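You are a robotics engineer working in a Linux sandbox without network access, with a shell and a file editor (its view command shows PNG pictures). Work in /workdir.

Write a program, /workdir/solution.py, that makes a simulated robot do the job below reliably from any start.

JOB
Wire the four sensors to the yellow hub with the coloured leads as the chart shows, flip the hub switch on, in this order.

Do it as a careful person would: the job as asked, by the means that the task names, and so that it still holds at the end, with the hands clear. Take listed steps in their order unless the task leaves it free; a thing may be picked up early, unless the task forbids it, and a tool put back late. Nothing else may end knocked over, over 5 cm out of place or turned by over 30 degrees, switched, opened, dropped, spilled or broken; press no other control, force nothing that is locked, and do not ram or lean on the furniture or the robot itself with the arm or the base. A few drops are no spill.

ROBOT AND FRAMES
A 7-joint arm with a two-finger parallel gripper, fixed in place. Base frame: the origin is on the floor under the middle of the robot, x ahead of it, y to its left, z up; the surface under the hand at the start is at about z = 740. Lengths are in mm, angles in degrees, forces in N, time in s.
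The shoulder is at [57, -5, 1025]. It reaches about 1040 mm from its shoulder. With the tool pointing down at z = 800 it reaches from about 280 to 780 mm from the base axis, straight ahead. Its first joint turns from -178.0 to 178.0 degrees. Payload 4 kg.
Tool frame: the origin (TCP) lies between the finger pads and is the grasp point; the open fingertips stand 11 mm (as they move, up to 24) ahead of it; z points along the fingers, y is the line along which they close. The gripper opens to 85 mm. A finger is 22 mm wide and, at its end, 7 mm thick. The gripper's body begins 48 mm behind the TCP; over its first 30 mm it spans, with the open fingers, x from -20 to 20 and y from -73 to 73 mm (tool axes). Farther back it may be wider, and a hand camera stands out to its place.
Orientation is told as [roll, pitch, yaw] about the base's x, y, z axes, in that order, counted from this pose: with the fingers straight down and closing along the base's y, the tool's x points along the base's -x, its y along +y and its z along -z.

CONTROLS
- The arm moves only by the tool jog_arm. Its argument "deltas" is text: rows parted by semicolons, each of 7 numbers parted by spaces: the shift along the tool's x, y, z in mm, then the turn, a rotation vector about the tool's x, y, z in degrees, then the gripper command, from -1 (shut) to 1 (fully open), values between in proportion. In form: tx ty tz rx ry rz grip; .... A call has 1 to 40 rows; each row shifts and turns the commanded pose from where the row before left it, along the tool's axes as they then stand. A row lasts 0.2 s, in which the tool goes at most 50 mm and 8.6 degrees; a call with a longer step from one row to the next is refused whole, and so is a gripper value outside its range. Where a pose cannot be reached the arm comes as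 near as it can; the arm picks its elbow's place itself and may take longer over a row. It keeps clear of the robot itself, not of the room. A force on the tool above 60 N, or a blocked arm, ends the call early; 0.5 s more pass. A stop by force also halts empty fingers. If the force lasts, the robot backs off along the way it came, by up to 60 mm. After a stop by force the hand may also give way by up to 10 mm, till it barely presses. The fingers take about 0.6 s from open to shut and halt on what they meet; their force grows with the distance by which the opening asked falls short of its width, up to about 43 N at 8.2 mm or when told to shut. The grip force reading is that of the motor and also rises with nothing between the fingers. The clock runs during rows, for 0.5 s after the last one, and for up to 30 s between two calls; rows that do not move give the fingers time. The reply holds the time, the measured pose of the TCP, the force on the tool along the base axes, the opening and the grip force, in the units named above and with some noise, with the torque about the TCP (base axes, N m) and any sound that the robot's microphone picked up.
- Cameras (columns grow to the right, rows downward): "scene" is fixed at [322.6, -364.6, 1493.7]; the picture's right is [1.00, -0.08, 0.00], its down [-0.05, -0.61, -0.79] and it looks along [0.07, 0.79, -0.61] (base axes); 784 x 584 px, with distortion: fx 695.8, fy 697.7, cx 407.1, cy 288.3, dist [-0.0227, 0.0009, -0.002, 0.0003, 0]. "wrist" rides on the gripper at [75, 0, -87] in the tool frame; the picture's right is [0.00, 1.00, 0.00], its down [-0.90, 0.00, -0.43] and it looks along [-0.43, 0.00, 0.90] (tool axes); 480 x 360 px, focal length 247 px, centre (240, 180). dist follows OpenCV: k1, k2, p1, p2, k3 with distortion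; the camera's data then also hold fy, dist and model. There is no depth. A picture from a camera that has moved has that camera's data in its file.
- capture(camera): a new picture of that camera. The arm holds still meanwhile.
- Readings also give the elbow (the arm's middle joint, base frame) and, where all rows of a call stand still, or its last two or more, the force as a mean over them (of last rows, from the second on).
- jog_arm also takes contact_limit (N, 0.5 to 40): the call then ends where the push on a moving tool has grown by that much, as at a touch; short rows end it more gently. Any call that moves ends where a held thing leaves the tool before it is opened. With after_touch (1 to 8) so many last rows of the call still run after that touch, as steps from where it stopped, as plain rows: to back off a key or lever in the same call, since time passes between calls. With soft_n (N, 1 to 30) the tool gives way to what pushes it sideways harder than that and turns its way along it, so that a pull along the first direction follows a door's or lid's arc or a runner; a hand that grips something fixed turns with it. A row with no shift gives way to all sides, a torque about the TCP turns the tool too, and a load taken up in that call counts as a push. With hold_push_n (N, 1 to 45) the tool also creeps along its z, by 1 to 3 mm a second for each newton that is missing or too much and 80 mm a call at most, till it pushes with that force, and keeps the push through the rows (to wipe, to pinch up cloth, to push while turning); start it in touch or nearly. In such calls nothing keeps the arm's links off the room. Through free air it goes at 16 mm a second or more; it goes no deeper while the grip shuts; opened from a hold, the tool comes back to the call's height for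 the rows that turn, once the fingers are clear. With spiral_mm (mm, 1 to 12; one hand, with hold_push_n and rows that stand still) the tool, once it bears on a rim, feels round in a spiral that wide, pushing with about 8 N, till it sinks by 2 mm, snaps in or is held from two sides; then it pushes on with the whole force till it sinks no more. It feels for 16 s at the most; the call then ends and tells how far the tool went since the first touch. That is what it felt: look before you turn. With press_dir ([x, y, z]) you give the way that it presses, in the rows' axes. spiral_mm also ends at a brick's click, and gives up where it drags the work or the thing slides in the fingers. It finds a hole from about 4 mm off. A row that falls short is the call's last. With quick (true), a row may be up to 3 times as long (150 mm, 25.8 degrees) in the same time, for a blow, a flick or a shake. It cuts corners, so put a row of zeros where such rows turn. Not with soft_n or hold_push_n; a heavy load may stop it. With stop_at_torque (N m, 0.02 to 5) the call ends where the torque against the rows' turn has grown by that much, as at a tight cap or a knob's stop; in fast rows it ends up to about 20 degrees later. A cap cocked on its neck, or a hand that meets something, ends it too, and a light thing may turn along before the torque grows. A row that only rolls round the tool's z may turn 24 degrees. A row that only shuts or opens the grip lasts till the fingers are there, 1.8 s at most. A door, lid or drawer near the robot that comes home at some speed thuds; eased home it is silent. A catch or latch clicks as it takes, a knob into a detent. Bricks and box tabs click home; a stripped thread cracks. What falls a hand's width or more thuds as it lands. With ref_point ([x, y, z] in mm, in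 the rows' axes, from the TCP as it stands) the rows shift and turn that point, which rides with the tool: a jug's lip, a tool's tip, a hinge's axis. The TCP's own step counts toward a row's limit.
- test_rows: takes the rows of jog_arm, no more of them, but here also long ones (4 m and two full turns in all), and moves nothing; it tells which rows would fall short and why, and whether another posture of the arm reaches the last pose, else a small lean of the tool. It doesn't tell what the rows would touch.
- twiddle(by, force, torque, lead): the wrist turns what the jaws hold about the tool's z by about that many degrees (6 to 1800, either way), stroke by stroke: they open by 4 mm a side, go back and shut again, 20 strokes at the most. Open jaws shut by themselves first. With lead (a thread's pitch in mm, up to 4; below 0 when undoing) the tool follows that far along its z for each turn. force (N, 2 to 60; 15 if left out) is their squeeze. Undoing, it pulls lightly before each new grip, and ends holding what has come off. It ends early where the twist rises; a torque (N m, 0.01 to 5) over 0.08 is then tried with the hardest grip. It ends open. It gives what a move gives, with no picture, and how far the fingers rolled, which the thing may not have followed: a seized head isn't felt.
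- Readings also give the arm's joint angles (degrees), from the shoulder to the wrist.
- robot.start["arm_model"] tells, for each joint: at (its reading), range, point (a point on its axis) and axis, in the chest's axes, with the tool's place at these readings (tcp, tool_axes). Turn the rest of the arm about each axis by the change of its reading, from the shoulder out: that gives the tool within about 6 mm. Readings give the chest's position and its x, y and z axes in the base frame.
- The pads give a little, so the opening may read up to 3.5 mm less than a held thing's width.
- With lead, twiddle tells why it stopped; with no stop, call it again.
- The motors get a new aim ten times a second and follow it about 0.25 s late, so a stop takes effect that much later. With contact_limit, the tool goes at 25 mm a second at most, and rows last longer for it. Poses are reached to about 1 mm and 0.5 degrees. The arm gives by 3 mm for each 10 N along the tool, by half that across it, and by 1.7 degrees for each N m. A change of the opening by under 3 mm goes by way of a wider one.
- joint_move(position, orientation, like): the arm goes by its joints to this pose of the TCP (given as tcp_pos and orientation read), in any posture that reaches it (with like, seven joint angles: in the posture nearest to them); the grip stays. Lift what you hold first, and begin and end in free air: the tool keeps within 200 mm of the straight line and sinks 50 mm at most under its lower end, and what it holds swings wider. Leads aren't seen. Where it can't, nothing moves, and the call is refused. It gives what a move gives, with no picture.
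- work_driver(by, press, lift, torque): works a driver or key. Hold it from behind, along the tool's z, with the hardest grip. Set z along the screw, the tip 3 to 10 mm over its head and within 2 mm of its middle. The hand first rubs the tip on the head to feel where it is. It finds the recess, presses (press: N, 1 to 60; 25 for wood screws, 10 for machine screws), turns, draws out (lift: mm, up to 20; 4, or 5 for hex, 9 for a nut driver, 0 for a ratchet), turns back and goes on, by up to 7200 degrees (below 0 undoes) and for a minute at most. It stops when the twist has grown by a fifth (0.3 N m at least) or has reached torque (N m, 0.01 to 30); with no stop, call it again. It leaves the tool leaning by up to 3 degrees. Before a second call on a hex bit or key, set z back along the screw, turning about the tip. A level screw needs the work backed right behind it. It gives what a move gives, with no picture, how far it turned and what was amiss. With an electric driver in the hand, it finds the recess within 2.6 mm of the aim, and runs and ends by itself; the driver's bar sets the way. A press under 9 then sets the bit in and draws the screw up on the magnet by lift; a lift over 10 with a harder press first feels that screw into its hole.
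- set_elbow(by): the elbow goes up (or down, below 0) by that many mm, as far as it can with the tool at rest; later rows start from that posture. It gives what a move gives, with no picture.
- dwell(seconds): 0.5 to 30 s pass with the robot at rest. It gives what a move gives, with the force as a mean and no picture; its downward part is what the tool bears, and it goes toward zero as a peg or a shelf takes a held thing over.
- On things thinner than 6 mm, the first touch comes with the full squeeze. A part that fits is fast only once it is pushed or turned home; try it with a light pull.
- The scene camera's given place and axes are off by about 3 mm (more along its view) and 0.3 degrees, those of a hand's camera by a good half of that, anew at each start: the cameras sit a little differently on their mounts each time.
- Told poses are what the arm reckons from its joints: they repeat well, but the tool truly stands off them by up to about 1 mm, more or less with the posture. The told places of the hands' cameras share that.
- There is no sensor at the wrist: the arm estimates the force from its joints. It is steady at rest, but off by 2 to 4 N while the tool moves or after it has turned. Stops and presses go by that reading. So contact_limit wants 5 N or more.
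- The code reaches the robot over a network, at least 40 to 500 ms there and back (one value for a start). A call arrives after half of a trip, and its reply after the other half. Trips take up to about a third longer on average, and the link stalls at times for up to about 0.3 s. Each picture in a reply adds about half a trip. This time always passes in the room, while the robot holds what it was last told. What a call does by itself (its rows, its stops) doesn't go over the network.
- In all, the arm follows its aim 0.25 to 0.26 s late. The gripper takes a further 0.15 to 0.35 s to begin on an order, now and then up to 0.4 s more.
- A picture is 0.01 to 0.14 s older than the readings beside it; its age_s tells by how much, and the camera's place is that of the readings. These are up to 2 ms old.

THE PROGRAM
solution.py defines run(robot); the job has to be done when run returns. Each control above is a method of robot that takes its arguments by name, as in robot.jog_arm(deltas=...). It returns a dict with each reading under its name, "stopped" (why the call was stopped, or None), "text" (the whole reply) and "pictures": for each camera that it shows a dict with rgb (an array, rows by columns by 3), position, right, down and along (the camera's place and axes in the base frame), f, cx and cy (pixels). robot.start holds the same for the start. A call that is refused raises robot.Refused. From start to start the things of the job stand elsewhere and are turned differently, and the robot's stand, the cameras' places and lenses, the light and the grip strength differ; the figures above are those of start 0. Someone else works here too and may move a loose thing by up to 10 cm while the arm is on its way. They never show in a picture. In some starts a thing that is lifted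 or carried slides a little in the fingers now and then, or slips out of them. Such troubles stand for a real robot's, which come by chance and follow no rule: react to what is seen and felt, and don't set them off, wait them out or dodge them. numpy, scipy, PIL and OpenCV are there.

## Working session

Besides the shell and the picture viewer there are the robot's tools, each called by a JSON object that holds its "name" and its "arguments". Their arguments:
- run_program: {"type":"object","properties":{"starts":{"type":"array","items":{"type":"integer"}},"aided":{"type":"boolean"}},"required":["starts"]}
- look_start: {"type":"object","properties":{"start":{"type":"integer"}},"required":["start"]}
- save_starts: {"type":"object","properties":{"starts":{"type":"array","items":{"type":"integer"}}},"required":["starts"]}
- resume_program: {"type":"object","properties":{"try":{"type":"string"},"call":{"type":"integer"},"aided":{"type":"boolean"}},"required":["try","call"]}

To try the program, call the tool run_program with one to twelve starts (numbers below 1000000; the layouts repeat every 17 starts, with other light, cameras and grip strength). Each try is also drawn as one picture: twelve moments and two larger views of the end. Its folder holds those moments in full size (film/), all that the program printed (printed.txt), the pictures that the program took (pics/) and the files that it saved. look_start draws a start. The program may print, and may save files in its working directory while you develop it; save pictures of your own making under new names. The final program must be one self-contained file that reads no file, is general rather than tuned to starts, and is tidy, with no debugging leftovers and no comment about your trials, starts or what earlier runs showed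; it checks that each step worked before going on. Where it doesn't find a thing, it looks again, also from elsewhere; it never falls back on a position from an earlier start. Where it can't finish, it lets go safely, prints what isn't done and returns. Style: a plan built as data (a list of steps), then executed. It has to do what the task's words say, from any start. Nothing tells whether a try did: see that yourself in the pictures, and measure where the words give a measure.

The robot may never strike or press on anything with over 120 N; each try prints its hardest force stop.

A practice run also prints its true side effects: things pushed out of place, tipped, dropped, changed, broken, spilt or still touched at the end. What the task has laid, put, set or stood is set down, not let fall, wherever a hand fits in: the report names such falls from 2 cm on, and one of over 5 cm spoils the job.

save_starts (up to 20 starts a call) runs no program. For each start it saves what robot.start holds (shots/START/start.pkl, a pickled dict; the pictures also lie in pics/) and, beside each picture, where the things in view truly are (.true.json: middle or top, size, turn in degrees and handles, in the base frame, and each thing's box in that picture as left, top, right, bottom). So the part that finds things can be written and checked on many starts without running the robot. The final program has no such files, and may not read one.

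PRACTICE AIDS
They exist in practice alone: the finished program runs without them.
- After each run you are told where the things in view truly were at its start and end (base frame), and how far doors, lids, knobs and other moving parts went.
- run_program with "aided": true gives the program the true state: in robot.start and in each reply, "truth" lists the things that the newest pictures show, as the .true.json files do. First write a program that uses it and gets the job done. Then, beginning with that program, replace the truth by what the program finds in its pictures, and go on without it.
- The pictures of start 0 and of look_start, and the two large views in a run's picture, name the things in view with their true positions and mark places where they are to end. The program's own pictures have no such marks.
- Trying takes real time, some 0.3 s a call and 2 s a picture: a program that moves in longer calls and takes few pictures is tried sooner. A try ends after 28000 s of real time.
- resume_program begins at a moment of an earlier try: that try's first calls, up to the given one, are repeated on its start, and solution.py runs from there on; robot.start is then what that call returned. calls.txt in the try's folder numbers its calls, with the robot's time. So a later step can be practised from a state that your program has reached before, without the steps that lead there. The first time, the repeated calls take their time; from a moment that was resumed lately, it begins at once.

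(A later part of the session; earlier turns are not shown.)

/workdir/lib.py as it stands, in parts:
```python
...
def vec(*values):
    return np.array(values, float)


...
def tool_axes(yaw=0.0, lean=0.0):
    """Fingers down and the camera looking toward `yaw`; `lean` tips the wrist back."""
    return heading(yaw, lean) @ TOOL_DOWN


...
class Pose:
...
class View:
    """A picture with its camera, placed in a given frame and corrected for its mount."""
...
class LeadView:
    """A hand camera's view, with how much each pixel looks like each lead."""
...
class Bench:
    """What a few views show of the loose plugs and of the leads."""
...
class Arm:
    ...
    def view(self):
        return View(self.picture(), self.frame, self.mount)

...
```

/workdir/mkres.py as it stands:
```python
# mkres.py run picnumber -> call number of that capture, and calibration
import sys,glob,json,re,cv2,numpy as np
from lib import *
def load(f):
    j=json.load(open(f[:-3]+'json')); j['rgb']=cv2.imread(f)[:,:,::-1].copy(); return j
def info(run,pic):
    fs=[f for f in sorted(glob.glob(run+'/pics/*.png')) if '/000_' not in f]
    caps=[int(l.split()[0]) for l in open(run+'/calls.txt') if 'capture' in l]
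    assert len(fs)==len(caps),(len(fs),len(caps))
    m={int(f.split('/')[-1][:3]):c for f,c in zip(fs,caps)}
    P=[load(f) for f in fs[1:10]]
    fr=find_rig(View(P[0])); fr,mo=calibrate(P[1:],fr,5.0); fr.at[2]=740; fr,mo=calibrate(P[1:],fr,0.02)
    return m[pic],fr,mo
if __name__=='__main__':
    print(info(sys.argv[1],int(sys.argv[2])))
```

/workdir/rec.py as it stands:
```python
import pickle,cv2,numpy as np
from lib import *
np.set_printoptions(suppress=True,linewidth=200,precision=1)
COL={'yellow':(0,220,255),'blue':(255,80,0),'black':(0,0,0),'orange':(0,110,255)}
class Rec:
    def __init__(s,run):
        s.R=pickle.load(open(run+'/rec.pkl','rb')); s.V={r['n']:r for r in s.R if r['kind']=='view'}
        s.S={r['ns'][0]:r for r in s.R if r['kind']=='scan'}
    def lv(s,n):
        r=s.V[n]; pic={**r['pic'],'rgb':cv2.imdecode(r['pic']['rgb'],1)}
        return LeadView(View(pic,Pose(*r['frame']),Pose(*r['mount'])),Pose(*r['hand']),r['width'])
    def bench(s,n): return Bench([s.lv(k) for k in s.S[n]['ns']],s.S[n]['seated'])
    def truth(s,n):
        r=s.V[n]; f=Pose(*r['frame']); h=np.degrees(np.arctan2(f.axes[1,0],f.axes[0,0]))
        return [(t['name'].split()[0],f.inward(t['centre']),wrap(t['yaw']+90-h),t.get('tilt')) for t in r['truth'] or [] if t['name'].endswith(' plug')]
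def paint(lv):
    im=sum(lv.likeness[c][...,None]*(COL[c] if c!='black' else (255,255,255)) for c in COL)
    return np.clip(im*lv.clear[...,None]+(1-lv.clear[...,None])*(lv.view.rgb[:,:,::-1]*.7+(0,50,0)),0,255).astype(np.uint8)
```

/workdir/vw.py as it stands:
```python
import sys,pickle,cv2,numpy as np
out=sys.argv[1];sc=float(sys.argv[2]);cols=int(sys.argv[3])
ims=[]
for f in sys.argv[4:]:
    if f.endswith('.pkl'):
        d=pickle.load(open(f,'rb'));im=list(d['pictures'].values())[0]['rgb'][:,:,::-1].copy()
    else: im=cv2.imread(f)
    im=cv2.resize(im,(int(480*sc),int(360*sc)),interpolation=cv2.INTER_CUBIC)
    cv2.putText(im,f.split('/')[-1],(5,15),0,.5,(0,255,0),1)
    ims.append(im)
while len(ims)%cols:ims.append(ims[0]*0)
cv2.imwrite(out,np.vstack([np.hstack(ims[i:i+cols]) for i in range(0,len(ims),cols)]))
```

{"name": "run_program", "arguments": {"starts": [510004,170001,340014,680007,850016,34005,68010,204000,425002,595008,765009,935011], "aided": false}}

```text
start 510004: the program ran to its end; ended at 502 s after 288 calls; force stops 0; side effects: none; picture: runs/030_start510004/film.png
truly, at the start (base frame, mm): yellow lead middle [192.0, 512.0, 743.0]; yellow plug middle [234.0, 629.0, 747.0], turned -40.0 degrees; yellow plug middle [295.0, 605.0, 747.0], turned -35.0 degrees; black lead middle [365.0, 224.0, 743.0]; black plug middle [393.0, 352.0, 747.0], turned -24.0 degrees; black plug middle [441.0, 329.0, 747.0], turned -30.0 degrees; orange lead middle [394.0, 253.0, 745.0]; orange plug middle [513.0, 307.0, 747.0], turned -79.0 degrees; orange plug middle [525.0, 254.0, 747.0], turned -76.0 degrees; blue lead middle [206.0, 483.0, 745.0]; blue plug middle [329.0, 530.0, 747.0], turned -79.0 degrees; blue plug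 middle [336.0, 477.0, 747.0], turned -78.0 degrees; hub switch middle [489.0, 489.0, 831.0], turned to 0.0 degrees (shut 0.0, open 90.0)
truly, at the end (base frame, mm): yellow lead middle [286.0, 464.0, 761.0]; yellow plug middle [292.0, 625.0, 785.0], turned -45.0 degrees; yellow plug middle [444.0, 473.0, 785.0], turned -45.0 degrees; black lead middle [423.0, 332.0, 762.0]; black plug middle [416.0, 501.0, 785.0], turned -44.0 degrees; black plug middle [586.0, 331.0, 785.0], turned -45.0 degrees; orange lead middle [488.0, 253.0, 760.0]; orange plug middle [529.0, 388.0, 785.0], turned -45.0 degrees; orange plug middle [625.0, 293.0, 785.0], turned -46.0 degrees; blue lead middle [353.0, 443.0, 774.0]; blue plug middle [332.0, 586.0, 785.0], turned 136.0 degrees; blue plug middle [501.0, 416.0, 786.0], turned 135.0 degrees; hub switch middle [489.0, 489.0, 831.0], turned to 90.0 degrees (shut 0.0, open 90.0); wiring chart middle [638.0, 625.0, 873.0], turned -48.0 degrees
truly, parts that move: hub switch turns from 0 (shut) to 90 (open) degrees: 0 at the start, 0 to 90 on the way, 90 at the end
The chart shows yellow: LOW to 3, blue: MID to 5, black: HIGH to 2, orange: TOP to 6
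Done: the sensors are wired as the chart shows and the hub is switched on.

start 170001: the program ran to its end; ended at 624 s after 326 calls; force stops 0; side effects: none; picture: runs/030_start170001/film.png
truly, at the start (base frame, mm): yellow lead middle [131.0, 556.0, 743.0]; yellow plug middle [238.0, 632.0, 747.0], turned -66.0 degrees; yellow plug middle [260.0, 582.0, 747.0], turned -66.0 degrees; black lead middle [302.0, 220.0, 743.0]; black plug middle [353.0, 324.0, 747.0], turned -45.0 degrees; black plug middle [424.0, 302.0, 747.0], turned -50.0 degrees; orange lead middle [493.0, 93.0, 743.0]; orange plug middle [510.0, 222.0, 747.0], turned -19.0 degrees; orange plug middle [561.0, 205.0, 747.0], turned -19.0 degrees; blue lead middle [266.0, 351.0, 743.0]; blue plug middle [328.0, 460.0, 747.0], turned -38.0 degrees; blue plug middle [372.0, 434.0, 747.0], turned -44.0 degrees; hub switch middle [454.0, 454.0, 831.0], turned to 0.0 degrees (shut 0.0, open 90.0)
truly, at the end (base frame, mm): yellow lead middle [250.0, 429.0, 762.0]; yellow plug middle [257.0, 589.0, 785.0], turned -45.0 degrees; yellow plug middle [409.0, 438.0, 785.0], turned -46.0 degrees; black lead middle [391.0, 294.0, 759.0]; black plug middle [381.0, 466.0, 785.0], turned -44.0 degrees; black plug middle [551.0, 296.0, 785.0], turned -45.0 degrees; orange lead middle [453.0, 217.0, 762.0]; orange plug middle [494.0, 353.0, 785.0], turned -45.0 degrees; orange plug middle [589.0, 257.0, 785.0], turned -45.0 degrees; blue lead middle [310.0, 376.0, 760.0]; blue plug middle [296.0, 550.0, 785.0], turned -44.0 degrees; blue plug middle [466.0, 381.0, 785.0], turned -45.0 degrees; hub switch middle [454.0, 454.0, 831.0], turned to 89.9 degrees (shut 0.0, open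 90.0); wiring chart middle [578.0, 622.0, 873.0], turned -48.0 degrees
truly, parts that move: hub switch turns from 0 (shut) to 90 (open) degrees: 0 at the start, 0 to 89.9 on the way, 89.9 at the end
The chart shows yellow: LOW to 3, blue: MID to 5, black: HIGH to 2, orange: TOP to 6
Done: the sensors are wired as the chart shows and the hub is switched on.

start 340014: the program ran to its end; ended at 577 s after 338 calls; force stops 0; side effects: none; picture: runs/030_start340014/film.png
truly, at the start (base frame, mm): yellow lead middle [158.0, 466.0, 743.0]; yellow plug middle [261.0, 546.0, 747.0], turned -64.0 degrees; yellow plug middle [285.0, 497.0, 747.0], turned -64.0 degrees; black lead middle [313.0, 282.0, 743.0]; black plug middle [407.0, 372.0, 747.0], turned -58.0 degrees; black plug middle [436.0, 326.0, 747.0], turned -58.0 degrees; orange lead middle [397.0, 151.0, 743.0]; orange plug middle [450.0, 271.0, 747.0], turned -36.0 degrees; orange plug middle [494.0, 239.0, 747.0], turned -36.0 degrees; blue lead middle [356.0, 344.0, 748.0]; blue plug middle [371.0, 473.0, 747.0], turned -17.0 degrees; blue plug middle [422.0, 457.0, 747.0], turned -17.0 degrees; hub switch middle [489.0, 489.0, 831.0], turned to 0.0 degrees (shut 0.0, open 90.0)
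truly, at the end (base frame, mm): yellow lead middle [284.0, 466.0, 760.0]; yellow plug middle [293.0, 625.0, 785.0], turned -45.0 degrees; yellow plug middle [444.0, 473.0, 785.0], turned -45.0 degrees; black lead middle [422.0, 333.0, 761.0]; black plug middle [416.0, 501.0, 785.0], turned -45.0 degrees; black plug middle [586.0, 331.0, 785.0], turned -45.0 degrees; orange lead middle [491.0, 251.0, 761.0]; orange plug middle [529.0, 388.0, 785.0], turned -45.0 degrees; orange plug middle [625.0, 292.0, 785.0], turned -45.0 degrees; blue lead middle [347.0, 412.0, 768.0]; blue plug middle [331.0, 585.0, 786.0], turned -43.0 degrees; blue plug middle [501.0, 416.0, 785.0], turned -44.0 degrees; hub switch middle [489.0, 489.0, 831.0], turned to 90.0 degrees (shut 0.0, open 90.0); wiring chart middle [656.0, 618.0, 873.0], turned -48.0 degrees
truly, parts that move: hub switch turns from 0 (shut) to 90 (open) degrees: 0 at the start, 0 to 90 on the way, 90 at the end
The chart shows yellow: LOW to 3, blue: MID to 5, black: HIGH to 2, orange: TOP to 6
Done: the sensors are wired as the chart shows and the hub is switched on.

start 680007: the program ran to its end; ended at 94 s after 78 calls; force stops 0; side effects: none; picture: runs/030_start680007/film.png
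truly, at the start (base frame, mm): yellow lead middle [232.0, 426.0, 743.0]; yellow plug middle [292.0, 543.0, 747.0], turned -39.0 degrees; yellow plug middle [334.0, 509.0, 747.0], turned -39.0 degrees; black lead middle [392.0, 243.0, 744.0]; black plug middle [476.0, 336.0, 747.0], turned -50.0 degrees; black plug middle [514.0, 300.0, 747.0], turned -54.0 degrees; orange lead middle [370.0, 104.0, 743.0]; orange plug middle [473.0, 181.0, 747.0], turned -61.0 degrees; orange plug middle [498.0, 137.0, 747.0], turned -67.0 degrees; blue lead middle [273.0, 233.0, 743.0]; blue plug middle [316.0, 356.0, 747.0], turned -31.0 degrees; blue plug middle [362.0, 328.0, 747.0], turned -32.0 degrees; hub switch middle [489.0, 419.0, 831.0], turned to 0.0 degrees (shut 0.0, open 90.0)
truly, at the end (base frame, mm): yellow lead middle [232.0, 426.0, 743.0]; yellow plug middle [292.0, 543.0, 747.0], turned -39.0 degrees; yellow plug middle [334.0, 509.0, 747.0], turned -39.0 degrees; black lead middle [392.0, 243.0, 744.0]; black plug middle [476.0, 336.0, 747.0], turned -50.0 degrees; black plug middle [514.0, 300.0, 747.0], turned -54.0 degrees; orange lead middle [370.0, 104.0, 743.0]; orange plug middle [473.0, 181.0, 747.0], turned -61.0 degrees; orange plug middle [498.0, 137.0, 747.0], turned -67.0 degrees; blue lead middle [273.0, 233.0, 743.0]; blue plug middle [316.0, 356.0, 747.0], turned -31.0 degrees; blue plug middle [362.0, 328.0, 747.0], turned -32.0 degrees; hub switch middle [489.0, 419.0, 831.0], turned to 0.0 degrees (shut 0.0, open 90.0); wiring chart middle [604.0, 607.0, 873.0], turned -46.0 degrees
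truly, parts that move: hub switch turns from 0 (shut) to 90 (open) degrees: 0 at the start, 0 to 0 on the way, 0 at the end
read the chart: the chart could not be read
read the chart: the chart could not be read
read the chart: the chart could not be read
Not done: read the chart; seat plug 1 of 8; seat plug 2 of 8; seat plug 3 of 8; seat plug 4 of 8; seat plug 5 of 8; seat plug 6 of 8; seat plug 7 of 8; seat plug 8 of 8; check the wiring; switch the hub on; take the hand away

start 850016: the program ran to its end; ended at 781 s after 377 calls; force stops 0; side effects: none; picture: runs/030_start850016/film.png
truly, at the start (base frame, mm): yellow lead middle [196.0, 366.0, 744.0]; yellow plug middle [227.0, 493.0, 747.0], turned -25.0 degrees; yellow plug middle [276.0, 470.0, 747.0], turned -26.0 degrees; black lead middle [356.0, 322.0, 743.0]; black plug middle [469.0, 387.0, 747.0], turned -72.0 degrees; black plug middle [486.0, 336.0, 747.0], turned -72.0 degrees; orange lead middle [504.0, 180.0, 743.0]; orange plug middle [565.0, 296.0, 747.0], turned -40.0 degrees; orange plug middle [607.0, 261.0, 747.0], turned -40.0 degrees; blue lead middle [251.0, 391.0, 743.0]; blue plug middle [351.0, 476.0, 747.0], turned -62.0 degrees; blue plug middle [376.0, 428.0, 747.0], turned -62.0 degrees; hub switch middle [489.0, 489.0, 831.0], turned to 0.0 degrees (shut 0.0, open 90.0)
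truly, at the end (base frame, mm): yellow lead middle [281.0, 472.0, 757.0]; yellow plug middle [293.0, 625.0, 785.0], turned -45.0 degrees; yellow plug middle [444.0, 473.0, 784.0], turned -46.0 degrees; black lead middle [432.0, 338.0, 759.0]; black plug middle [415.0, 501.0, 786.0], turned -48.0 degrees; black plug middle [586.0, 331.0, 785.0], turned -45.0 degrees; orange lead middle [485.0, 257.0, 761.0]; orange plug middle [529.0, 388.0, 785.0], turned -46.0 degrees; orange plug middle [625.0, 292.0, 786.0], turned -45.0 degrees; blue lead middle [344.0, 413.0, 762.0]; blue plug middle [332.0, 586.0, 785.0], turned -46.0 degrees; blue plug middle [501.0, 416.0, 785.0], turned -45.0 degrees; hub switch middle [489.0, 489.0, 831.0], turned to 90.0 degrees (shut 0.0, open 90.0); wiring chart middle [659.0, 617.0, 873.0], turned -47.0 degrees
truly, parts that move: hub switch turns from 0 (shut) to 90 (open) degrees: 0 at the start, 0 to 90 on the way, 90 at the end
The chart shows yellow: LOW to 3, blue: MID to 5, black: HIGH to 2, orange: TOP to 6
seat plug 8 of 8: the fingers closed to 0.0 mm, not on the blue plug alone
seat plug 8 of 8: the fingers closed to 0.0 mm, not on the blue plug alone
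Done: the sensors are wired as the chart shows and the hub is switched on.

start 34005: the program ran to its end; ended at 460 s after 283 calls; force stops 0; side effects: none; picture: runs/030_start34005/film.png
truly, at the start (base frame, mm): yellow lead middle [301.0, 48.0, 744.0]; yellow plug middle [400.0, 134.0, 747.0], turned -61.0 degrees; yellow plug middle [426.0, 86.0, 747.0], turned -62.0 degrees; black lead middle [342.0, -169.0, 743.0]; black plug middle [467.0, -132.0, 747.0], turned -86.0 degrees; black plug middle [471.0, -186.0, 747.0], turned -86.0 degrees; orange lead middle [415.0, -298.0, 743.0]; orange plug middle [541.0, -262.0, 747.0], turned -86.0 degrees; orange plug middle [545.0, -316.0, 747.0], turned -86.0 degrees; blue lead middle [391.0, 21.0, 743.0]; blue plug middle [519.0, 45.0, 747.0], turned -91.0 degrees; blue plug middle [518.0, -9.0, 747.0], turned -91.0 degrees; hub switch middle [592.0, -50.0, 831.0], turned to 0.0 degrees (shut 0.0, open 90.0)
truly, at the end (base frame, mm): yellow lead middle [430.0, 80.0, 762.0]; yellow plug middle [549.0, 185.0, 785.0], turned -90.0 degrees; yellow plug middle [549.0, -30.0, 785.0], turned -90.0 degrees; black lead middle [433.0, -110.0, 763.0]; black plug middle [549.0, 10.0, 785.0], turned -90.0 degrees; black plug middle [549.0, -230.0, 785.0], turned -90.0 degrees; orange lead middle [424.0, -214.0, 762.0]; orange plug middle [549.0, -150.0, 785.0], turned -90.0 degrees; orange plug middle [549.0, -285.0, 786.0], turned -90.0 degrees; blue lead middle [433.0, 9.0, 762.0]; blue plug middle [549.0, 130.0, 786.0], turned -90.0 degrees; blue plug middle [549.0, -110.0, 785.0], turned -90.0 degrees; hub switch middle [592.0, -50.0, 831.0], turned to 90.0 degrees (shut 0.0,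 open 90.0); wiring chart middle [800.0, -108.0, 873.0], turned -93.0 degrees
truly, parts that move: hub switch turns from 0 (shut) to 90 (open) degrees: 0 at the start, 0 to 90 on the way, 90 at the end
The chart shows yellow: LOW to 3, blue: MID to 5, black: HIGH to 2, orange: TOP to 6
Done: the sensors are wired as the chart shows and the hub is switched on.

start 68010: the program ran to its end; ended at 462 s after 281 calls; force stops 0; side effects: none; picture: runs/030_start68010/film.png
truly, at the start (base frame, mm): yellow lead middle [350.0, 170.0, 744.0]; yellow plug middle [481.0, 208.0, 747.0], turned -82.0 degrees; yellow plug middle [472.0, 161.0, 747.0], turned -85.0 degrees; black lead middle [363.0, -109.0, 743.0]; black plug middle [482.0, -55.0, 747.0], turned -77.0 degrees; black plug middle [494.0, -107.0, 747.0], turned -77.0 degrees; orange lead middle [371.0, -224.0, 743.0]; orange plug middle [498.0, -193.0, 747.0], turned -88.0 degrees; orange plug middle [500.0, -247.0, 747.0], turned -88.0 degrees; blue lead middle [391.0, 79.0, 743.0]; blue plug middle [517.0, 42.0, 747.0], turned -117.0 degrees; blue plug middle [491.0, -6.0, 747.0], turned -119.0 degrees; hub switch middle [592.0, 0.0, 831.0], turned to 0.0 degrees (shut 0.0, open 90.0)
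truly, at the end (base frame, mm): yellow lead middle [431.0, 121.0, 762.0]; yellow plug middle [549.0, 235.0, 785.0], turned -90.0 degrees; yellow plug middle [549.0, 20.0, 785.0], turned -90.0 degrees; black lead middle [433.0, -57.0, 761.0]; black plug middle [549.0, 60.0, 785.0], turned -89.0 degrees; black plug middle [549.0, -179.0, 785.0], turned -91.0 degrees; orange lead middle [424.0, -164.0, 762.0]; orange plug middle [549.0, -100.0, 785.0], turned -90.0 degrees; orange plug middle [549.0, -235.0, 785.0], turned -90.0 degrees; blue lead middle [433.0, 63.0, 763.0]; blue plug middle [549.0, 180.0, 785.0], turned -90.0 degrees; blue plug middle [549.0, -60.0, 785.0], turned -90.0 degrees; hub switch middle [592.0, 0.0, 831.0], turned to 89.6 degrees (shut 0.0, open 90.0); wiring chart middle [792.0, 16.0, 873.0], turned -87.0 degrees
truly, parts that move: hub switch turns from 0 (shut) to 90 (open) degrees: 0 at the start, 0 to 89.6 on the way, 89.6 at the end
The chart shows yellow: LOW to 3, blue: MID to 5, black: HIGH to 2, orange: TOP to 6
Done: the sensors are wired as the chart shows and the hub is switched on.

start 204000: the program ran to its end; ended at 507 s after 334 calls; force stops 0; side effects: none; picture: runs/030_start204000/film.png
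truly, at the start (base frame, mm): yellow lead middle [115.0, 454.0, 743.0]; yellow plug middle [204.0, 549.0, 747.0], turned -55.0 degrees; yellow plug middle [236.0, 505.0, 747.0], turned -55.0 degrees; black lead middle [332.0, 182.0, 743.0]; black plug middle [364.0, 308.0, 747.0], turned -25.0 degrees; black plug middle [413.0, 285.0, 747.0], turned -25.0 degrees; orange lead middle [436.0, 142.0, 743.0]; orange plug middle [494.0, 260.0, 747.0], turned -39.0 degrees; orange plug middle [536.0, 226.0, 747.0], turned -39.0 degrees; blue lead middle [287.0, 331.0, 743.0]; blue plug middle [344.0, 448.0, 747.0], turned -38.0 degrees; blue plug middle [386.0, 415.0, 747.0], turned -38.0 degrees; hub switch middle [454.0, 454.0, 831.0], turned to 0.0 degrees (shut 0.0, open 90.0)
truly, at the end (base frame, mm): yellow lead middle [248.0, 430.0, 762.0]; yellow plug middle [257.0, 590.0, 785.0], turned -45.0 degrees; yellow plug middle [409.0, 437.0, 785.0], turned -45.0 degrees; black lead middle [385.0, 298.0, 763.0]; black plug middle [381.0, 466.0, 785.0], turned -45.0 degrees; black plug middle [551.0, 296.0, 785.0], turned -45.0 degrees; orange lead middle [447.0, 224.0, 761.0]; orange plug middle [494.0, 353.0, 785.0], turned -45.0 degrees; orange plug middle [590.0, 257.0, 785.0], turned -45.0 degrees; blue lead middle [302.0, 382.0, 761.0]; blue plug middle [296.0, 551.0, 785.0], turned -45.0 degrees; blue plug middle [466.0, 381.0, 785.0], turned -45.0 degrees; hub switch middle [454.0, 454.0, 831.0], turned to 89.9 degrees (shut 0.0, open 90.0); wiring chart middle [654.0, 542.0, 873.0], turned -47.0 degrees
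truly, parts that move: hub switch turns from 0 (shut) to 90 (open) degrees: 0 at the start, 0 to 89.9 on the way, 89.9 at the end
The chart shows yellow: LOW to 3, blue: MID to 5, black: HIGH to 2, orange: TOP to 6
Done: the sensors are wired as the chart shows and the hub is switched on.

start 425002: the program ran to its end; ended at 594 s after 292 calls; force stops 0; side effects: none; picture: runs/030_start425002/film.png
truly, at the start (base frame, mm): yellow lead middle [131.0, 532.0, 743.0]; yellow plug middle [243.0, 599.0, 747.0], turned -71.0 degrees; yellow plug middle [261.0, 548.0, 747.0], turned -71.0 degrees; black lead middle [361.0, 262.0, 744.0]; black plug middle [411.0, 383.0, 747.0], turned -36.0 degrees; black plug middle [455.0, 351.0, 747.0], turned -36.0 degrees; orange lead middle [334.0, 127.0, 743.0]; orange plug middle [390.0, 245.0, 747.0], turned -37.0 degrees; orange plug middle [433.0, 213.0, 747.0], turned -37.0 degrees; blue lead middle [257.0, 355.0, 743.0]; blue plug middle [280.0, 483.0, 747.0], turned -22.0 degrees; blue plug middle [330.0, 463.0, 747.0], turned -22.0 degrees; hub switch middle [419.0, 489.0, 831.0], turned to 0.0 degrees (shut 0.0, open 90.0)
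truly, at the end (base frame, mm): yellow lead middle [214.0, 464.0, 762.0]; yellow plug middle [222.0, 625.0, 785.0], turned -45.0 degrees; yellow plug middle [374.0, 473.0, 785.0], turned -45.0 degrees; black lead middle [350.0, 333.0, 763.0]; black plug middle [346.0, 501.0, 785.0], turned -45.0 degrees; black plug middle [515.0, 332.0, 785.0], turned -46.0 degrees; orange lead middle [422.0, 249.0, 761.0]; orange plug middle [459.0, 388.0, 785.0], turned -45.0 degrees; orange plug middle [554.0, 292.0, 785.0], turned -45.0 degrees; blue lead middle [261.0, 423.0, 760.0]; blue plug middle [261.0, 586.0, 785.0], turned -45.0 degrees; blue plug middle [430.0, 416.0, 785.0], turned -46.0 degrees; hub switch middle [419.0, 489.0, 831.0], turned to 90.0 degrees (shut 0.0, open 90.0)
truly, parts that move: hub switch turns from 0 (shut) to 90 (open) degrees: 0 at the start, 0 to 90 on the way, 90 at the end
The chart shows yellow: LOW to 3, blue: MID to 5, black: HIGH to 2, orange: TOP to 6
Done: the sensors are wired as the chart shows and the hub is switched on.

start 595008: the program ran to its end; ended at 479 s after 318 calls; force stops 0; side effects: none; picture: runs/030_start595008/film.png
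truly, at the start (base frame, mm): yellow lead middle [167.0, 503.0, 743.0]; yellow plug middle [267.0, 588.0, 747.0], turned -62.0 degrees; yellow plug middle [293.0, 540.0, 747.0], turned -62.0 degrees; black lead middle [354.0, 211.0, 743.0]; black plug middle [421.0, 323.0, 747.0], turned -43.0 degrees; black plug middle [460.0, 287.0, 747.0], turned -43.0 degrees; orange lead middle [475.0, 117.0, 743.0]; orange plug middle [493.0, 246.0, 747.0], turned -20.0 degrees; orange plug middle [544.0, 228.0, 747.0], turned -20.0 degrees; blue lead middle [210.0, 380.0, 743.0]; blue plug middle [324.0, 444.0, 747.0], turned -72.0 degrees; blue plug middle [340.0, 393.0, 747.0], turned -72.0 degrees; hub switch middle [489.0, 419.0, 831.0], turned to 0.0 degrees (shut 0.0, open 90.0)
truly, at the end (base frame, mm): yellow lead middle [286.0, 393.0, 762.0]; yellow plug middle [293.0, 554.0, 785.0], turned -45.0 degrees; yellow plug middle [445.0, 402.0, 785.0], turned -45.0 degrees; black lead middle [419.0, 265.0, 762.0]; black plug middle [416.0, 430.0, 785.0], turned -44.0 degrees; black plug middle [586.0, 261.0, 785.0], turned -45.0 degrees; orange lead middle [494.0, 177.0, 761.0]; orange plug middle [530.0, 317.0, 785.0], turned -44.0 degrees; orange plug middle [625.0, 222.0, 785.0], turned -45.0 degrees; blue lead middle [336.0, 348.0, 761.0]; blue plug middle [331.0, 515.0, 785.0], turned -45.0 degrees; blue plug middle [501.0, 346.0, 785.0], turned -45.0 degrees; hub switch middle [489.0, 419.0, 831.0], turned to 89.9 degrees (shut 0.0, open 90.0); wiring chart middle [626.0, 583.0, 873.0], turned -44.0 degrees
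truly, parts that move: hub switch turns from 0 (shut) to 90 (open) degrees: 0 at the start, 0 to 89.9 on the way, 89.9 at the end
The chart shows yellow: LOW to 3, blue: MID to 5, black: HIGH to 2, orange: TOP to 6
Done: the sensors are wired as the chart shows and the hub is switched on.

start 765009: the program ran to its end; ended at 468 s after 295 calls; force stops 0; side effects: none; picture: runs/030_start765009/film.png
truly, at the start (base frame, mm): yellow lead middle [155.0, 450.0, 743.0]; yellow plug middle [246.0, 543.0, 747.0], turned -56.0 degrees; yellow plug middle [277.0, 499.0, 747.0], turned -57.0 degrees; black lead middle [420.0, 347.0, 743.0]; black plug middle [466.0, 469.0, 747.0], turned -32.0 degrees; black plug middle [511.0, 440.0, 747.0], turned -32.0 degrees; orange lead middle [459.0, 204.0, 743.0]; orange plug middle [523.0, 318.0, 747.0], turned -41.0 degrees; orange plug middle [564.0, 282.0, 747.0], turned -41.0 degrees; blue lead middle [273.0, 475.0, 743.0]; blue plug middle [373.0, 559.0, 747.0], turned -62.0 degrees; blue plug middle [399.0, 511.0, 747.0], turned -62.0 degrees; hub switch middle [525.0, 525.0, 831.0], turned to 0.0 degrees (shut 0.0, open 90.0)
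truly, at the end (base frame, mm): yellow lead middle [319.0, 502.0, 762.0]; yellow plug middle [328.0, 660.0, 785.0], turned -45.0 degrees; yellow plug middle [480.0, 508.0, 785.0], turned -45.0 degrees; black lead middle [456.0, 369.0, 762.0]; black plug middle [452.0, 536.0, 785.0], turned -44.0 degrees; black plug middle [621.0, 367.0, 785.0], turned -45.0 degrees; orange lead middle [518.0, 295.0, 761.0]; orange plug middle [565.0, 423.0, 785.0], turned -45.0 degrees; orange plug middle [660.0, 328.0, 785.0], turned -45.0 degrees; blue lead middle [371.0, 454.0, 761.0]; blue plug middle [367.0, 621.0, 785.0], turned -45.0 degrees; blue plug middle [536.0, 452.0, 785.0], turned -45.0 degrees; hub switch middle [525.0, 525.0, 831.0], turned to 89.8 degrees (shut 0.0, open 90.0); wiring chart middle [665.0, 665.0, 873.0], turned -44.0 degrees
truly, parts that move: hub switch turns from 0 (shut) to 90 (open) degrees: 0 at the start, 0 to 89.8 on the way, 89.8 at the end
The chart shows yellow: LOW to 3, blue: MID to 5, black: HIGH to 2, orange: TOP to 6
Done: the sensors are wired as the chart shows and the hub is switched on.

start 935011: the program ran to its end; ended at 588 s after 335 calls; force stops 0; side effects: none; picture: runs/030_start935011/film.png
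truly, at the start (base frame, mm): yellow lead middle [243.0, 539.0, 743.0]; yellow plug middle [332.0, 636.0, 747.0], turned -54.0 degrees; yellow plug middle [363.0, 592.0, 747.0], turned -54.0 degrees; black lead middle [432.0, 269.0, 743.0]; black plug middle [491.0, 386.0, 747.0], turned -39.0 degrees; black plug middle [533.0, 352.0, 747.0], turned -39.0 degrees; orange lead middle [622.0, 207.0, 743.0]; orange plug middle [643.0, 336.0, 747.0], turned -21.0 degrees; orange plug middle [694.0, 317.0, 747.0], turned -21.0 degrees; blue lead middle [350.0, 374.0, 743.0]; blue plug middle [409.0, 491.0, 747.0], turned -39.0 degrees; blue plug middle [451.0, 457.0, 747.0], turned -39.0 degrees; hub switch middle [525.0, 525.0, 831.0], turned to 0.0 degrees (shut 0.0, open 90.0)
truly, at the end (base frame, mm): yellow lead middle [318.0, 502.0, 761.0]; yellow plug middle [328.0, 660.0, 785.0], turned -45.0 degrees; yellow plug middle [480.0, 508.0, 785.0], turned -45.0 degrees; black lead middle [453.0, 372.0, 763.0]; black plug middle [452.0, 536.0, 785.0], turned -45.0 degrees; black plug middle [621.0, 367.0, 785.0], turned -45.0 degrees; orange lead middle [522.0, 290.0, 761.0]; orange plug middle [565.0, 423.0, 785.0], turned -45.0 degrees; orange plug middle [660.0, 328.0, 785.0], turned -45.0 degrees; blue lead middle [371.0, 454.0, 761.0]; blue plug middle [367.0, 621.0, 785.0], turned -45.0 degrees; blue plug middle [536.0, 452.0, 785.0], turned -45.0 degrees; hub switch middle [525.0, 525.0, 831.0], turned to 89.8 degrees (shut 0.0, open 90.0); wiring chart middle [673.0, 656.0, 873.0], turned -45.0 degrees
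truly, parts that move: hub switch turns from 0 (shut) to 90 (open) degrees: 0 at the start, 0 to 89.8 on the way, 89.8 at the end
The chart shows yellow: LOW to 3, blue: MID to 5, black: HIGH to 2, orange: TOP to 6
Done: the sensors are wired as the chart shows and the hub is switched on.
```

```bash
cd /workdir && python3 vw.py v/a.png 1.2 3 $(ls runs/030_start680007/pics/*wrist.png | tail -6)
```

```text
(no output)
```

View /workdir/v/a.png

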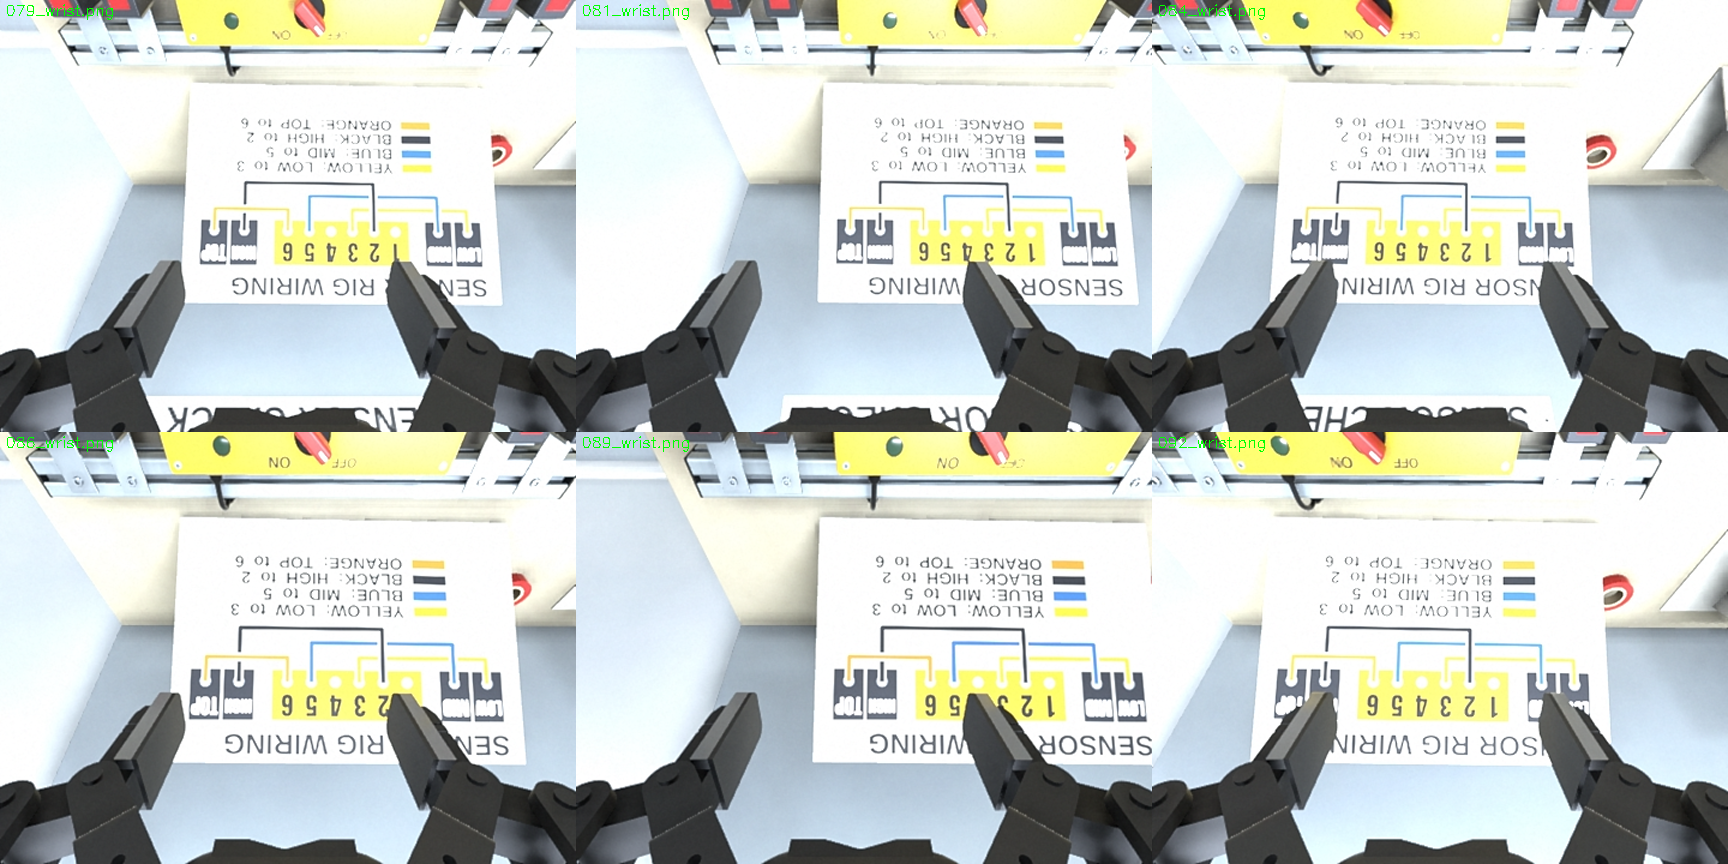

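```bash
cd /workdir && python3 - <<'E'
import glob,cv2,numpy as np,re
out={}
for f in glob.glob('runs/*/pics/000_wrist.png')+glob.glob('shots/*/pics/000_wrist.png'):
    n=int(re.search(r'(?:start|shots/)(\d+)',f)[1]); im=cv2.imread(f)[:200]
    sc=cv2.imread(f.replace('wrist','scene'))
    out[n]=(int(np.median(im[...,1])),int(np.median(sc[...,1])) if sc is not None else 0)
print(len(out)); s=sorted(out.items(),key=lambda x:x[1][0]); print(s[:8]); print(s[-14:]); print(np.percentile([v[0] for v in out.values()],[10,25,50,75,90]))
print(sorted(v[1] for v in out.values())[-8:])
E
ls runs/030_start680007/pics/*.png | head -18 | xargs -n1 basename | tr '\n' ' '; python3 vw.py v/a.png 1 4 $(ls runs/030_start680007/pics/*wrist.png | sed -n '2p;4p;11p;12p')
```

```text
104
[(70, (75, 106)), (510004, (88, 124)), (1, (91, 117)), (8, (94, 110)), (262144, (96, 95)), (1004, (97, 108)), (0, (99, 54)), (17, (99, 108))]
[(19, (139, 105)), (1010, (140, 114)), (1007, (140, 109)), (18, (142, 105)), (86, (142, 115)), (22, (143, 137)), (12, (145, 129)), (1011, (147, 117)), (74, (148, 119)), (33, (162, 140)), (1003, (168, 130)), (81, (171, 122)), (91, (174, 111)), (680007, (254, 123))]
[105.3 113.  122.  134.  141.4]
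[130, 133, 134, 137, 138, 140, 152, 166]
000_scene.png 000_wrist.png 001_scene.png 005_wrist.png 007_wrist.png 009_wrist.png 013_wrist.png 015_wrist.png 017_wrist.png 020_wrist.png 022_wrist.png 025_wrist.png 028_wrist.png 031_wrist.png 033_wrist.png 049_wrist.png 051_wrist.png 053_wrist.png 
```

View /workdir/v/a.png

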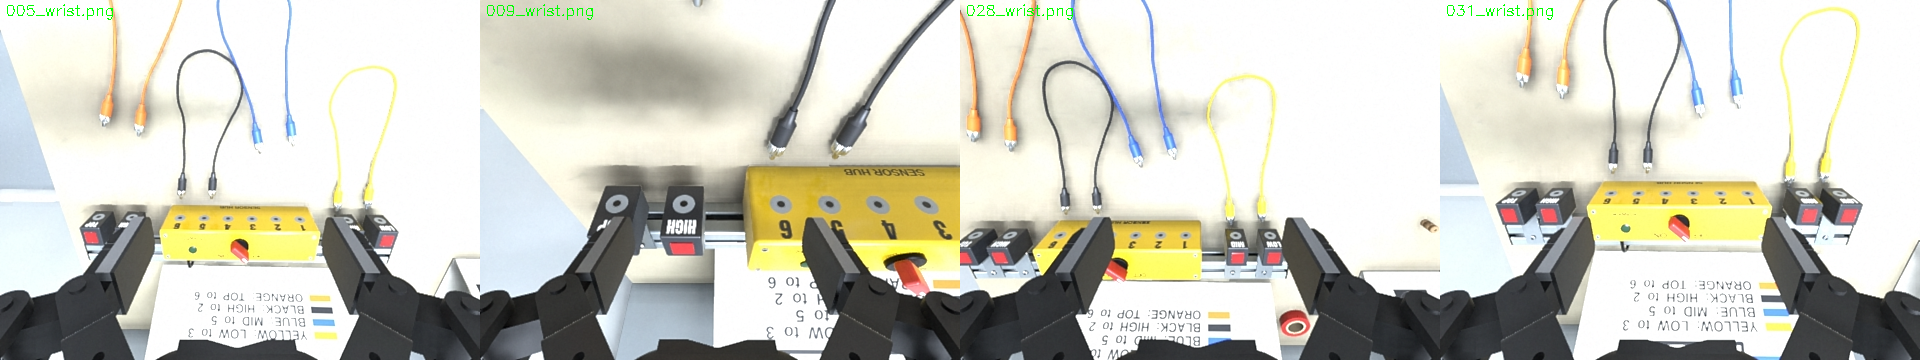

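{"name": "save_starts", "arguments": {"starts": [2000,2001,2002,2003,2004,2005,2006,2007,2008,2009,2010,2011,2012,2013,2014,2015,2016,2017,2018,2019]}}

```text
shots/2000: start.pkl, pics/000_scene.true.json, pics/000_wrist.true.json
shots/2001: start.pkl, pics/000_scene.true.json, pics/000_wrist.true.json
shots/2002: start.pkl, pics/000_scene.true.json, pics/000_wrist.true.json
shots/2003: start.pkl, pics/000_scene.true.json, pics/000_wrist.true.json
shots/2004: start.pkl, pics/000_scene.true.json, pics/000_wrist.true.json
shots/2005: start.pkl, pics/000_scene.true.json, pics/000_wrist.true.json
shots/2006: start.pkl, pics/000_scene.true.json, pics/000_wrist.true.json
shots/2007: start.pkl, pics/000_scene.true.json, pics/000_wrist.true.json
shots/2008: start.pkl, pics/000_scene.true.json, pics/000_wrist.true.json
shots/2009: start.pkl, pics/000_scene.true.json, pics/000_wrist.true.json
shots/2010: start.pkl, pics/000_scene.true.json, pics/000_wrist.true.json
shots/2011: start.pkl, pics/000_scene.true.json, pics/000_wrist.true.json
shots/2012: start.pkl, pics/000_scene.true.json, pics/000_wrist.true.json
shots/2013: start.pkl, pics/000_scene.true.json, pics/000_wrist.true.json
shots/2014: start.pkl, pics/000_scene.true.json, pics/000_wrist.true.json
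shots/2015: start.pkl, pics/000_scene.true.json, pics/000_wrist.true.json
shots/2016: start.pkl, pics/000_scene.true.json, pics/000_wrist.true.json
shots/2017: start.pkl, pics/000_scene.true.json, pics/000_wrist.true.json
shots/2018: start.pkl, pics/000_scene.true.json, pics/000_wrist.true.json
shots/2019: start.pkl, pics/000_scene.true.json, pics/000_wrist.true.json
```

{"name": "save_starts", "arguments": {"starts": [2020,2021,2022,2023,2024,2025,2026,2027,2028,2029,2030,2031,2032,2033,2034,2035,2036,2037,2038,2039]}}

```text
shots/2020: start.pkl, pics/000_scene.true.json, pics/000_wrist.true.json
shots/2021: start.pkl, pics/000_scene.true.json, pics/000_wrist.true.json
shots/2022: start.pkl, pics/000_scene.true.json, pics/000_wrist.true.json
shots/2023: start.pkl, pics/000_scene.true.json, pics/000_wrist.true.json
shots/2024: start.pkl, pics/000_scene.true.json, pics/000_wrist.true.json
shots/2025: start.pkl, pics/000_scene.true.json, pics/000_wrist.true.json
shots/2026: start.pkl, pics/000_scene.true.json, pics/000_wrist.true.json
shots/2027: start.pkl, pics/000_scene.true.json, pics/000_wrist.true.json
shots/2028: start.pkl, pics/000_scene.true.json, pics/000_wrist.true.json
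shots/2029: start.pkl, pics/000_scene.true.json, pics/000_wrist.true.json
shots/2030: start.pkl, pics/000_scene.true.json, pics/000_wrist.true.json
shots/2031: start.pkl, pics/000_scene.true.json, pics/000_wrist.true.json
shots/2032: start.pkl, pics/000_scene.true.json, pics/000_wrist.true.json
shots/2033: start.pkl, pics/000_scene.true.json, pics/000_wrist.true.json
shots/2034: start.pkl, pics/000_scene.true.json, pics/000_wrist.true.json
shots/2035: start.pkl, pics/000_scene.true.json, pics/000_wrist.true.json
shots/2036: start.pkl, pics/000_scene.true.json, pics/000_wrist.true.json
shots/2037: start.pkl, pics/000_scene.true.json, pics/000_wrist.true.json
shots/2038: start.pkl, pics/000_scene.true.json, pics/000_wrist.true.json
shots/2039: start.pkl, pics/000_scene.true.json, pics/000_wrist.true.json
```

{"name": "save_starts", "arguments": {"starts": [2040,2041,2042,2043,2044,2045,2046,2047,2048,2049,2050,2051,2052,2053,2054,2055,2056,2057,2058,2059]}}

```text
shots/2040: start.pkl, pics/000_scene.true.json, pics/000_wrist.true.json
shots/2041: start.pkl, pics/000_scene.true.json, pics/000_wrist.true.json
shots/2042: start.pkl, pics/000_scene.true.json, pics/000_wrist.true.json
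shots/2043: start.pkl, pics/000_scene.true.json, pics/000_wrist.true.json
shots/2044: start.pkl, pics/000_scene.true.json, pics/000_wrist.true.json
shots/2045: start.pkl, pics/000_scene.true.json, pics/000_wrist.true.json
shots/2046: start.pkl, pics/000_scene.true.json, pics/000_wrist.true.json
shots/2047: start.pkl, pics/000_scene.true.json, pics/000_wrist.true.json
shots/2048: start.pkl, pics/000_scene.true.json, pics/000_wrist.true.json
shots/2049: start.pkl, pics/000_scene.true.json, pics/000_wrist.true.json
shots/2050: start.pkl, pics/000_scene.true.json, pics/000_wrist.true.json
shots/2051: start.pkl, pics/000_scene.true.json, pics/000_wrist.true.json
shots/2052: start.pkl, pics/000_scene.true.json, pics/000_wrist.true.json
shots/2053: start.pkl, pics/000_scene.true.json, pics/000_wrist.true.json
shots/2054: start.pkl, pics/000_scene.true.json, pics/000_wrist.true.json
shots/2055: start.pkl, pics/000_scene.true.json, pics/000_wrist.true.json
shots/2056: start.pkl, pics/000_scene.true.json, pics/000_wrist.true.json
shots/2057: start.pkl, pics/000_scene.true.json, pics/000_wrist.true.json
shots/2058: start.pkl, pics/000_scene.true.json, pics/000_wrist.true.json
shots/2059: start.pkl, pics/000_scene.true.json, pics/000_wrist.true.json
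```

{"name": "save_starts", "arguments": {"starts": [2060,2061,2062,2063,2064,2065,2066,2067,2068,2069,2070,2071,2072,2073,2074,2075,2076,2077,2078,2079]}}

```text
shots/2060: start.pkl, pics/000_scene.true.json, pics/000_wrist.true.json
shots/2061: start.pkl, pics/000_scene.true.json, pics/000_wrist.true.json
shots/2062: start.pkl, pics/000_scene.true.json, pics/000_wrist.true.json
shots/2063: start.pkl, pics/000_scene.true.json, pics/000_wrist.true.json
shots/2064: start.pkl, pics/000_scene.true.json, pics/000_wrist.true.json
shots/2065: start.pkl, pics/000_scene.true.json, pics/000_wrist.true.json
shots/2066: start.pkl, pics/000_scene.true.json, pics/000_wrist.true.json
shots/2067: start.pkl, pics/000_scene.true.json, pics/000_wrist.true.json
shots/2068: start.pkl, pics/000_scene.true.json, pics/000_wrist.true.json
shots/2069: start.pkl, pics/000_scene.true.json, pics/000_wrist.true.json
shots/2070: start.pkl, pics/000_scene.true.json, pics/000_wrist.true.json
shots/2071: start.pkl, pics/000_scene.true.json, pics/000_wrist.true.json
shots/2072: start.pkl, pics/000_scene.true.json, pics/000_wrist.true.json
shots/2073: start.pkl, pics/000_scene.true.json, pics/000_wrist.true.json
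shots/2074: start.pkl, pics/000_scene.true.json, pics/000_wrist.true.json
shots/2075: start.pkl, pics/000_scene.true.json, pics/000_wrist.true.json
shots/2076: start.pkl, pics/000_scene.true.json, pics/000_wrist.true.json
shots/2077: start.pkl, pics/000_scene.true.json, pics/000_wrist.true.json
shots/2078: start.pkl, pics/000_scene.true.json, pics/000_wrist.true.json
shots/2079: start.pkl, pics/000_scene.true.json, pics/000_wrist.true.json
```

{"name": "save_starts", "arguments": {"starts": [2080,2081,2082,2083,2084,2085,2086,2087,2088,2089,2090,2091,2092,2093,2094,2095,2096,2097,2098,2099]}}

```text
shots/2080: start.pkl, pics/000_scene.true.json, pics/000_wrist.true.json
shots/2081: start.pkl, pics/000_scene.true.json, pics/000_wrist.true.json
shots/2082: start.pkl, pics/000_scene.true.json, pics/000_wrist.true.json
shots/2083: start.pkl, pics/000_scene.true.json, pics/000_wrist.true.json
shots/2084: start.pkl, pics/000_scene.true.json, pics/000_wrist.true.json
shots/2085: start.pkl, pics/000_scene.true.json, pics/000_wrist.true.json
shots/2086: start.pkl, pics/000_scene.true.json, pics/000_wrist.true.json
shots/2087: start.pkl, pics/000_scene.true.json, pics/000_wrist.true.json
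shots/2088: start.pkl, pics/000_scene.true.json, pics/000_wrist.true.json
shots/2089: start.pkl, pics/000_scene.true.json, pics/000_wrist.true.json
shots/2090: start.pkl, pics/000_scene.true.json, pics/000_wrist.true.json
shots/2091: start.pkl, pics/000_scene.true.json, pics/000_wrist.true.json
shots/2092: start.pkl, pics/000_scene.true.json, pics/000_wrist.true.json
shots/2093: start.pkl, pics/000_scene.true.json, pics/000_wrist.true.json
shots/2094: start.pkl, pics/000_scene.true.json, pics/000_wrist.true.json
shots/2095: start.pkl, pics/000_scene.true.json, pics/000_wrist.true.json
shots/2096: start.pkl, pics/000_scene.true.json, pics/000_wrist.true.json
shots/2097: start.pkl, pics/000_scene.true.json, pics/000_wrist.true.json
shots/2098: start.pkl, pics/000_scene.true.json, pics/000_wrist.true.json
shots/2099: start.pkl, pics/000_scene.true.json, pics/000_wrist.true.json
```

```bash
cd /workdir && cat > t16.py <<'E'
import glob,cv2,numpy as np,re
out={}
for f in glob.glob('runs/*/pics/000_wrist.png')+glob.glob('shots/*/pics/000_wrist.png'):
    n=int(re.search(r'(?:start|shots/)(\d+)',f)[1]); full=cv2.imread(f); im=full[:200].astype(np.float32)
    sc=cv2.imread(f.replace('wrist','scene')); b,g,r=np.median(im.reshape(-1,3),0)
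    gg=im[...,1]; noise=np.mean(np.minimum(np.abs(gg-cv2.medianBlur(gg,3)),6))
    G=full[200:,:,1].astype(np.float32); sharp=np.percentile(np.abs(np.diff(G,axis=1)),99.8)/np.percentile(np.abs(G[:,6:]-G[:,:-6]),99.5)
    out[n]=dict(wrist=g,scene=np.median(sc[...,1]) if sc is not None else 110,rb=r/b,gm=2*g/(r+b),noise=noise,sharp=sharp)
print(len(out))
for k in out[0]:
    s=sorted(out,key=lambda n:out[n][k]); f=lambda L:' '.join(f'{n}:{out[n][k]:.3g}' for n in L)
    print(k,f(s[:5]),'...',f(s[-7:]))
E
python3 t16.py
```

```text
204
wrist 70:75 2090:79 510004:88 1:91 8:94 ... 2096:169 81:171 91:174 2062:175 2037:185 2075:193 680007:254
scene 0:54 2006:79 31:89 13:90 65:93 ... 2039:143 2062:145 2034:146 2014:147 2067:149 595008:152 1008:166
rb 2051:0.817 1005:0.838 2087:0.841 2093:0.853 2068:0.862 ... 2063:1.28 2062:1.29 34:1.3 20:1.31 2070:1.31 2033:1.4 2000:1.47
gm 2000:0.981 2070:0.992 680007:1 0:1.01 4:1.01 ... 1010:1.09 2011:1.09 48211:1.09 91:1.09 1003:1.09 5:1.1 24:1.1
noise 29:0.408 2055:0.431 62:0.454 731055:0.457 2085:0.472 ... 2060:1.47 2001:1.49 18:1.51 2008:1.51 2058:1.52 101:1.64 2020:1.7
sharp 8:0.333 1005:0.333 2026:0.336 2027:0.336 425002:0.336 ... 2062:1.03 91:1.03 2058:1.04 2045:1.04 2000:1.04 2072:1.13 2079:1.13
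```

```bash
cd /workdir && cat > t17.py <<'E'
from mkres import *
from rec import paint
np.set_printoptions(suppress=True,precision=2,linewidth=200)
run='runs/030_start680007'
_,fr,mo=info(run,28)
def lv(n):
    v=View(load(f'{run}/pics/{n:03d}_wrist.png'),fr,mo)
    ax=tool_axes(); hand=Pose(v.camera.at-ax@vec(75,0,-87),ax)
    return LeadView(v,hand,85)
V=[lv(n) for n in (28,31,33)]
b=Bench(V,{})
print([(p.colour,p.at.round().tolist(),round(p.yaw),round(float(p.quality),2)) for p in b.plugs])
W=V[:2]+[lv(13),lv(22)]
cv2.imwrite('v/a.png',np.vstack([np.hstack([v.view.rgb[:220,:,::-1] for v in W]),np.hstack([paint(v)[:220] for v in W])]))
for v in W:
    rgb=cv2.GaussianBlur(v.view.rgb.astype(np.float32),(0,0),.7); r,g,bl=cv2.split(rgb)
    m=((r-bl)/(r+g+bl)*3>.45)&(v.clear>.5); print(np.histogram(((g-bl)/(r-bl+1e-3))[m],np.arange(.2,1.1,.05))[0], np.percentile(r[m],[10,50,90]))
E
python3 t17.py
```

```text
[('yellow', [-47.0, 173.0, 7.0], 6, 0.49), ('yellow', [-53.0, 227.0, 7.0], 6, 0.49), ('black', [-67.0, -101.0, 7.0], -10, 0.68), ('black', [-69.0, -48.0, 7.0], -5, 0.67)]
[  0   0   7  93 336 322 219 134  70  71  75  39   7   0  35 302  52] [199.65 248.85 254.41]
[  0   0   0  29  44  63  68 101 130 117 109  77  63  30  50 369  67] [228.09 250.9  254.6 ]
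[  0   0   6  31  24  16  18  15  20  13  16  22  12  11  15 109  13] [229.31 253.73 254.89]
[   0    0    0    0    0    0    0    0    0    0    0   17  378  477  517 2031  331] [203.62 252.85 254.87]
```

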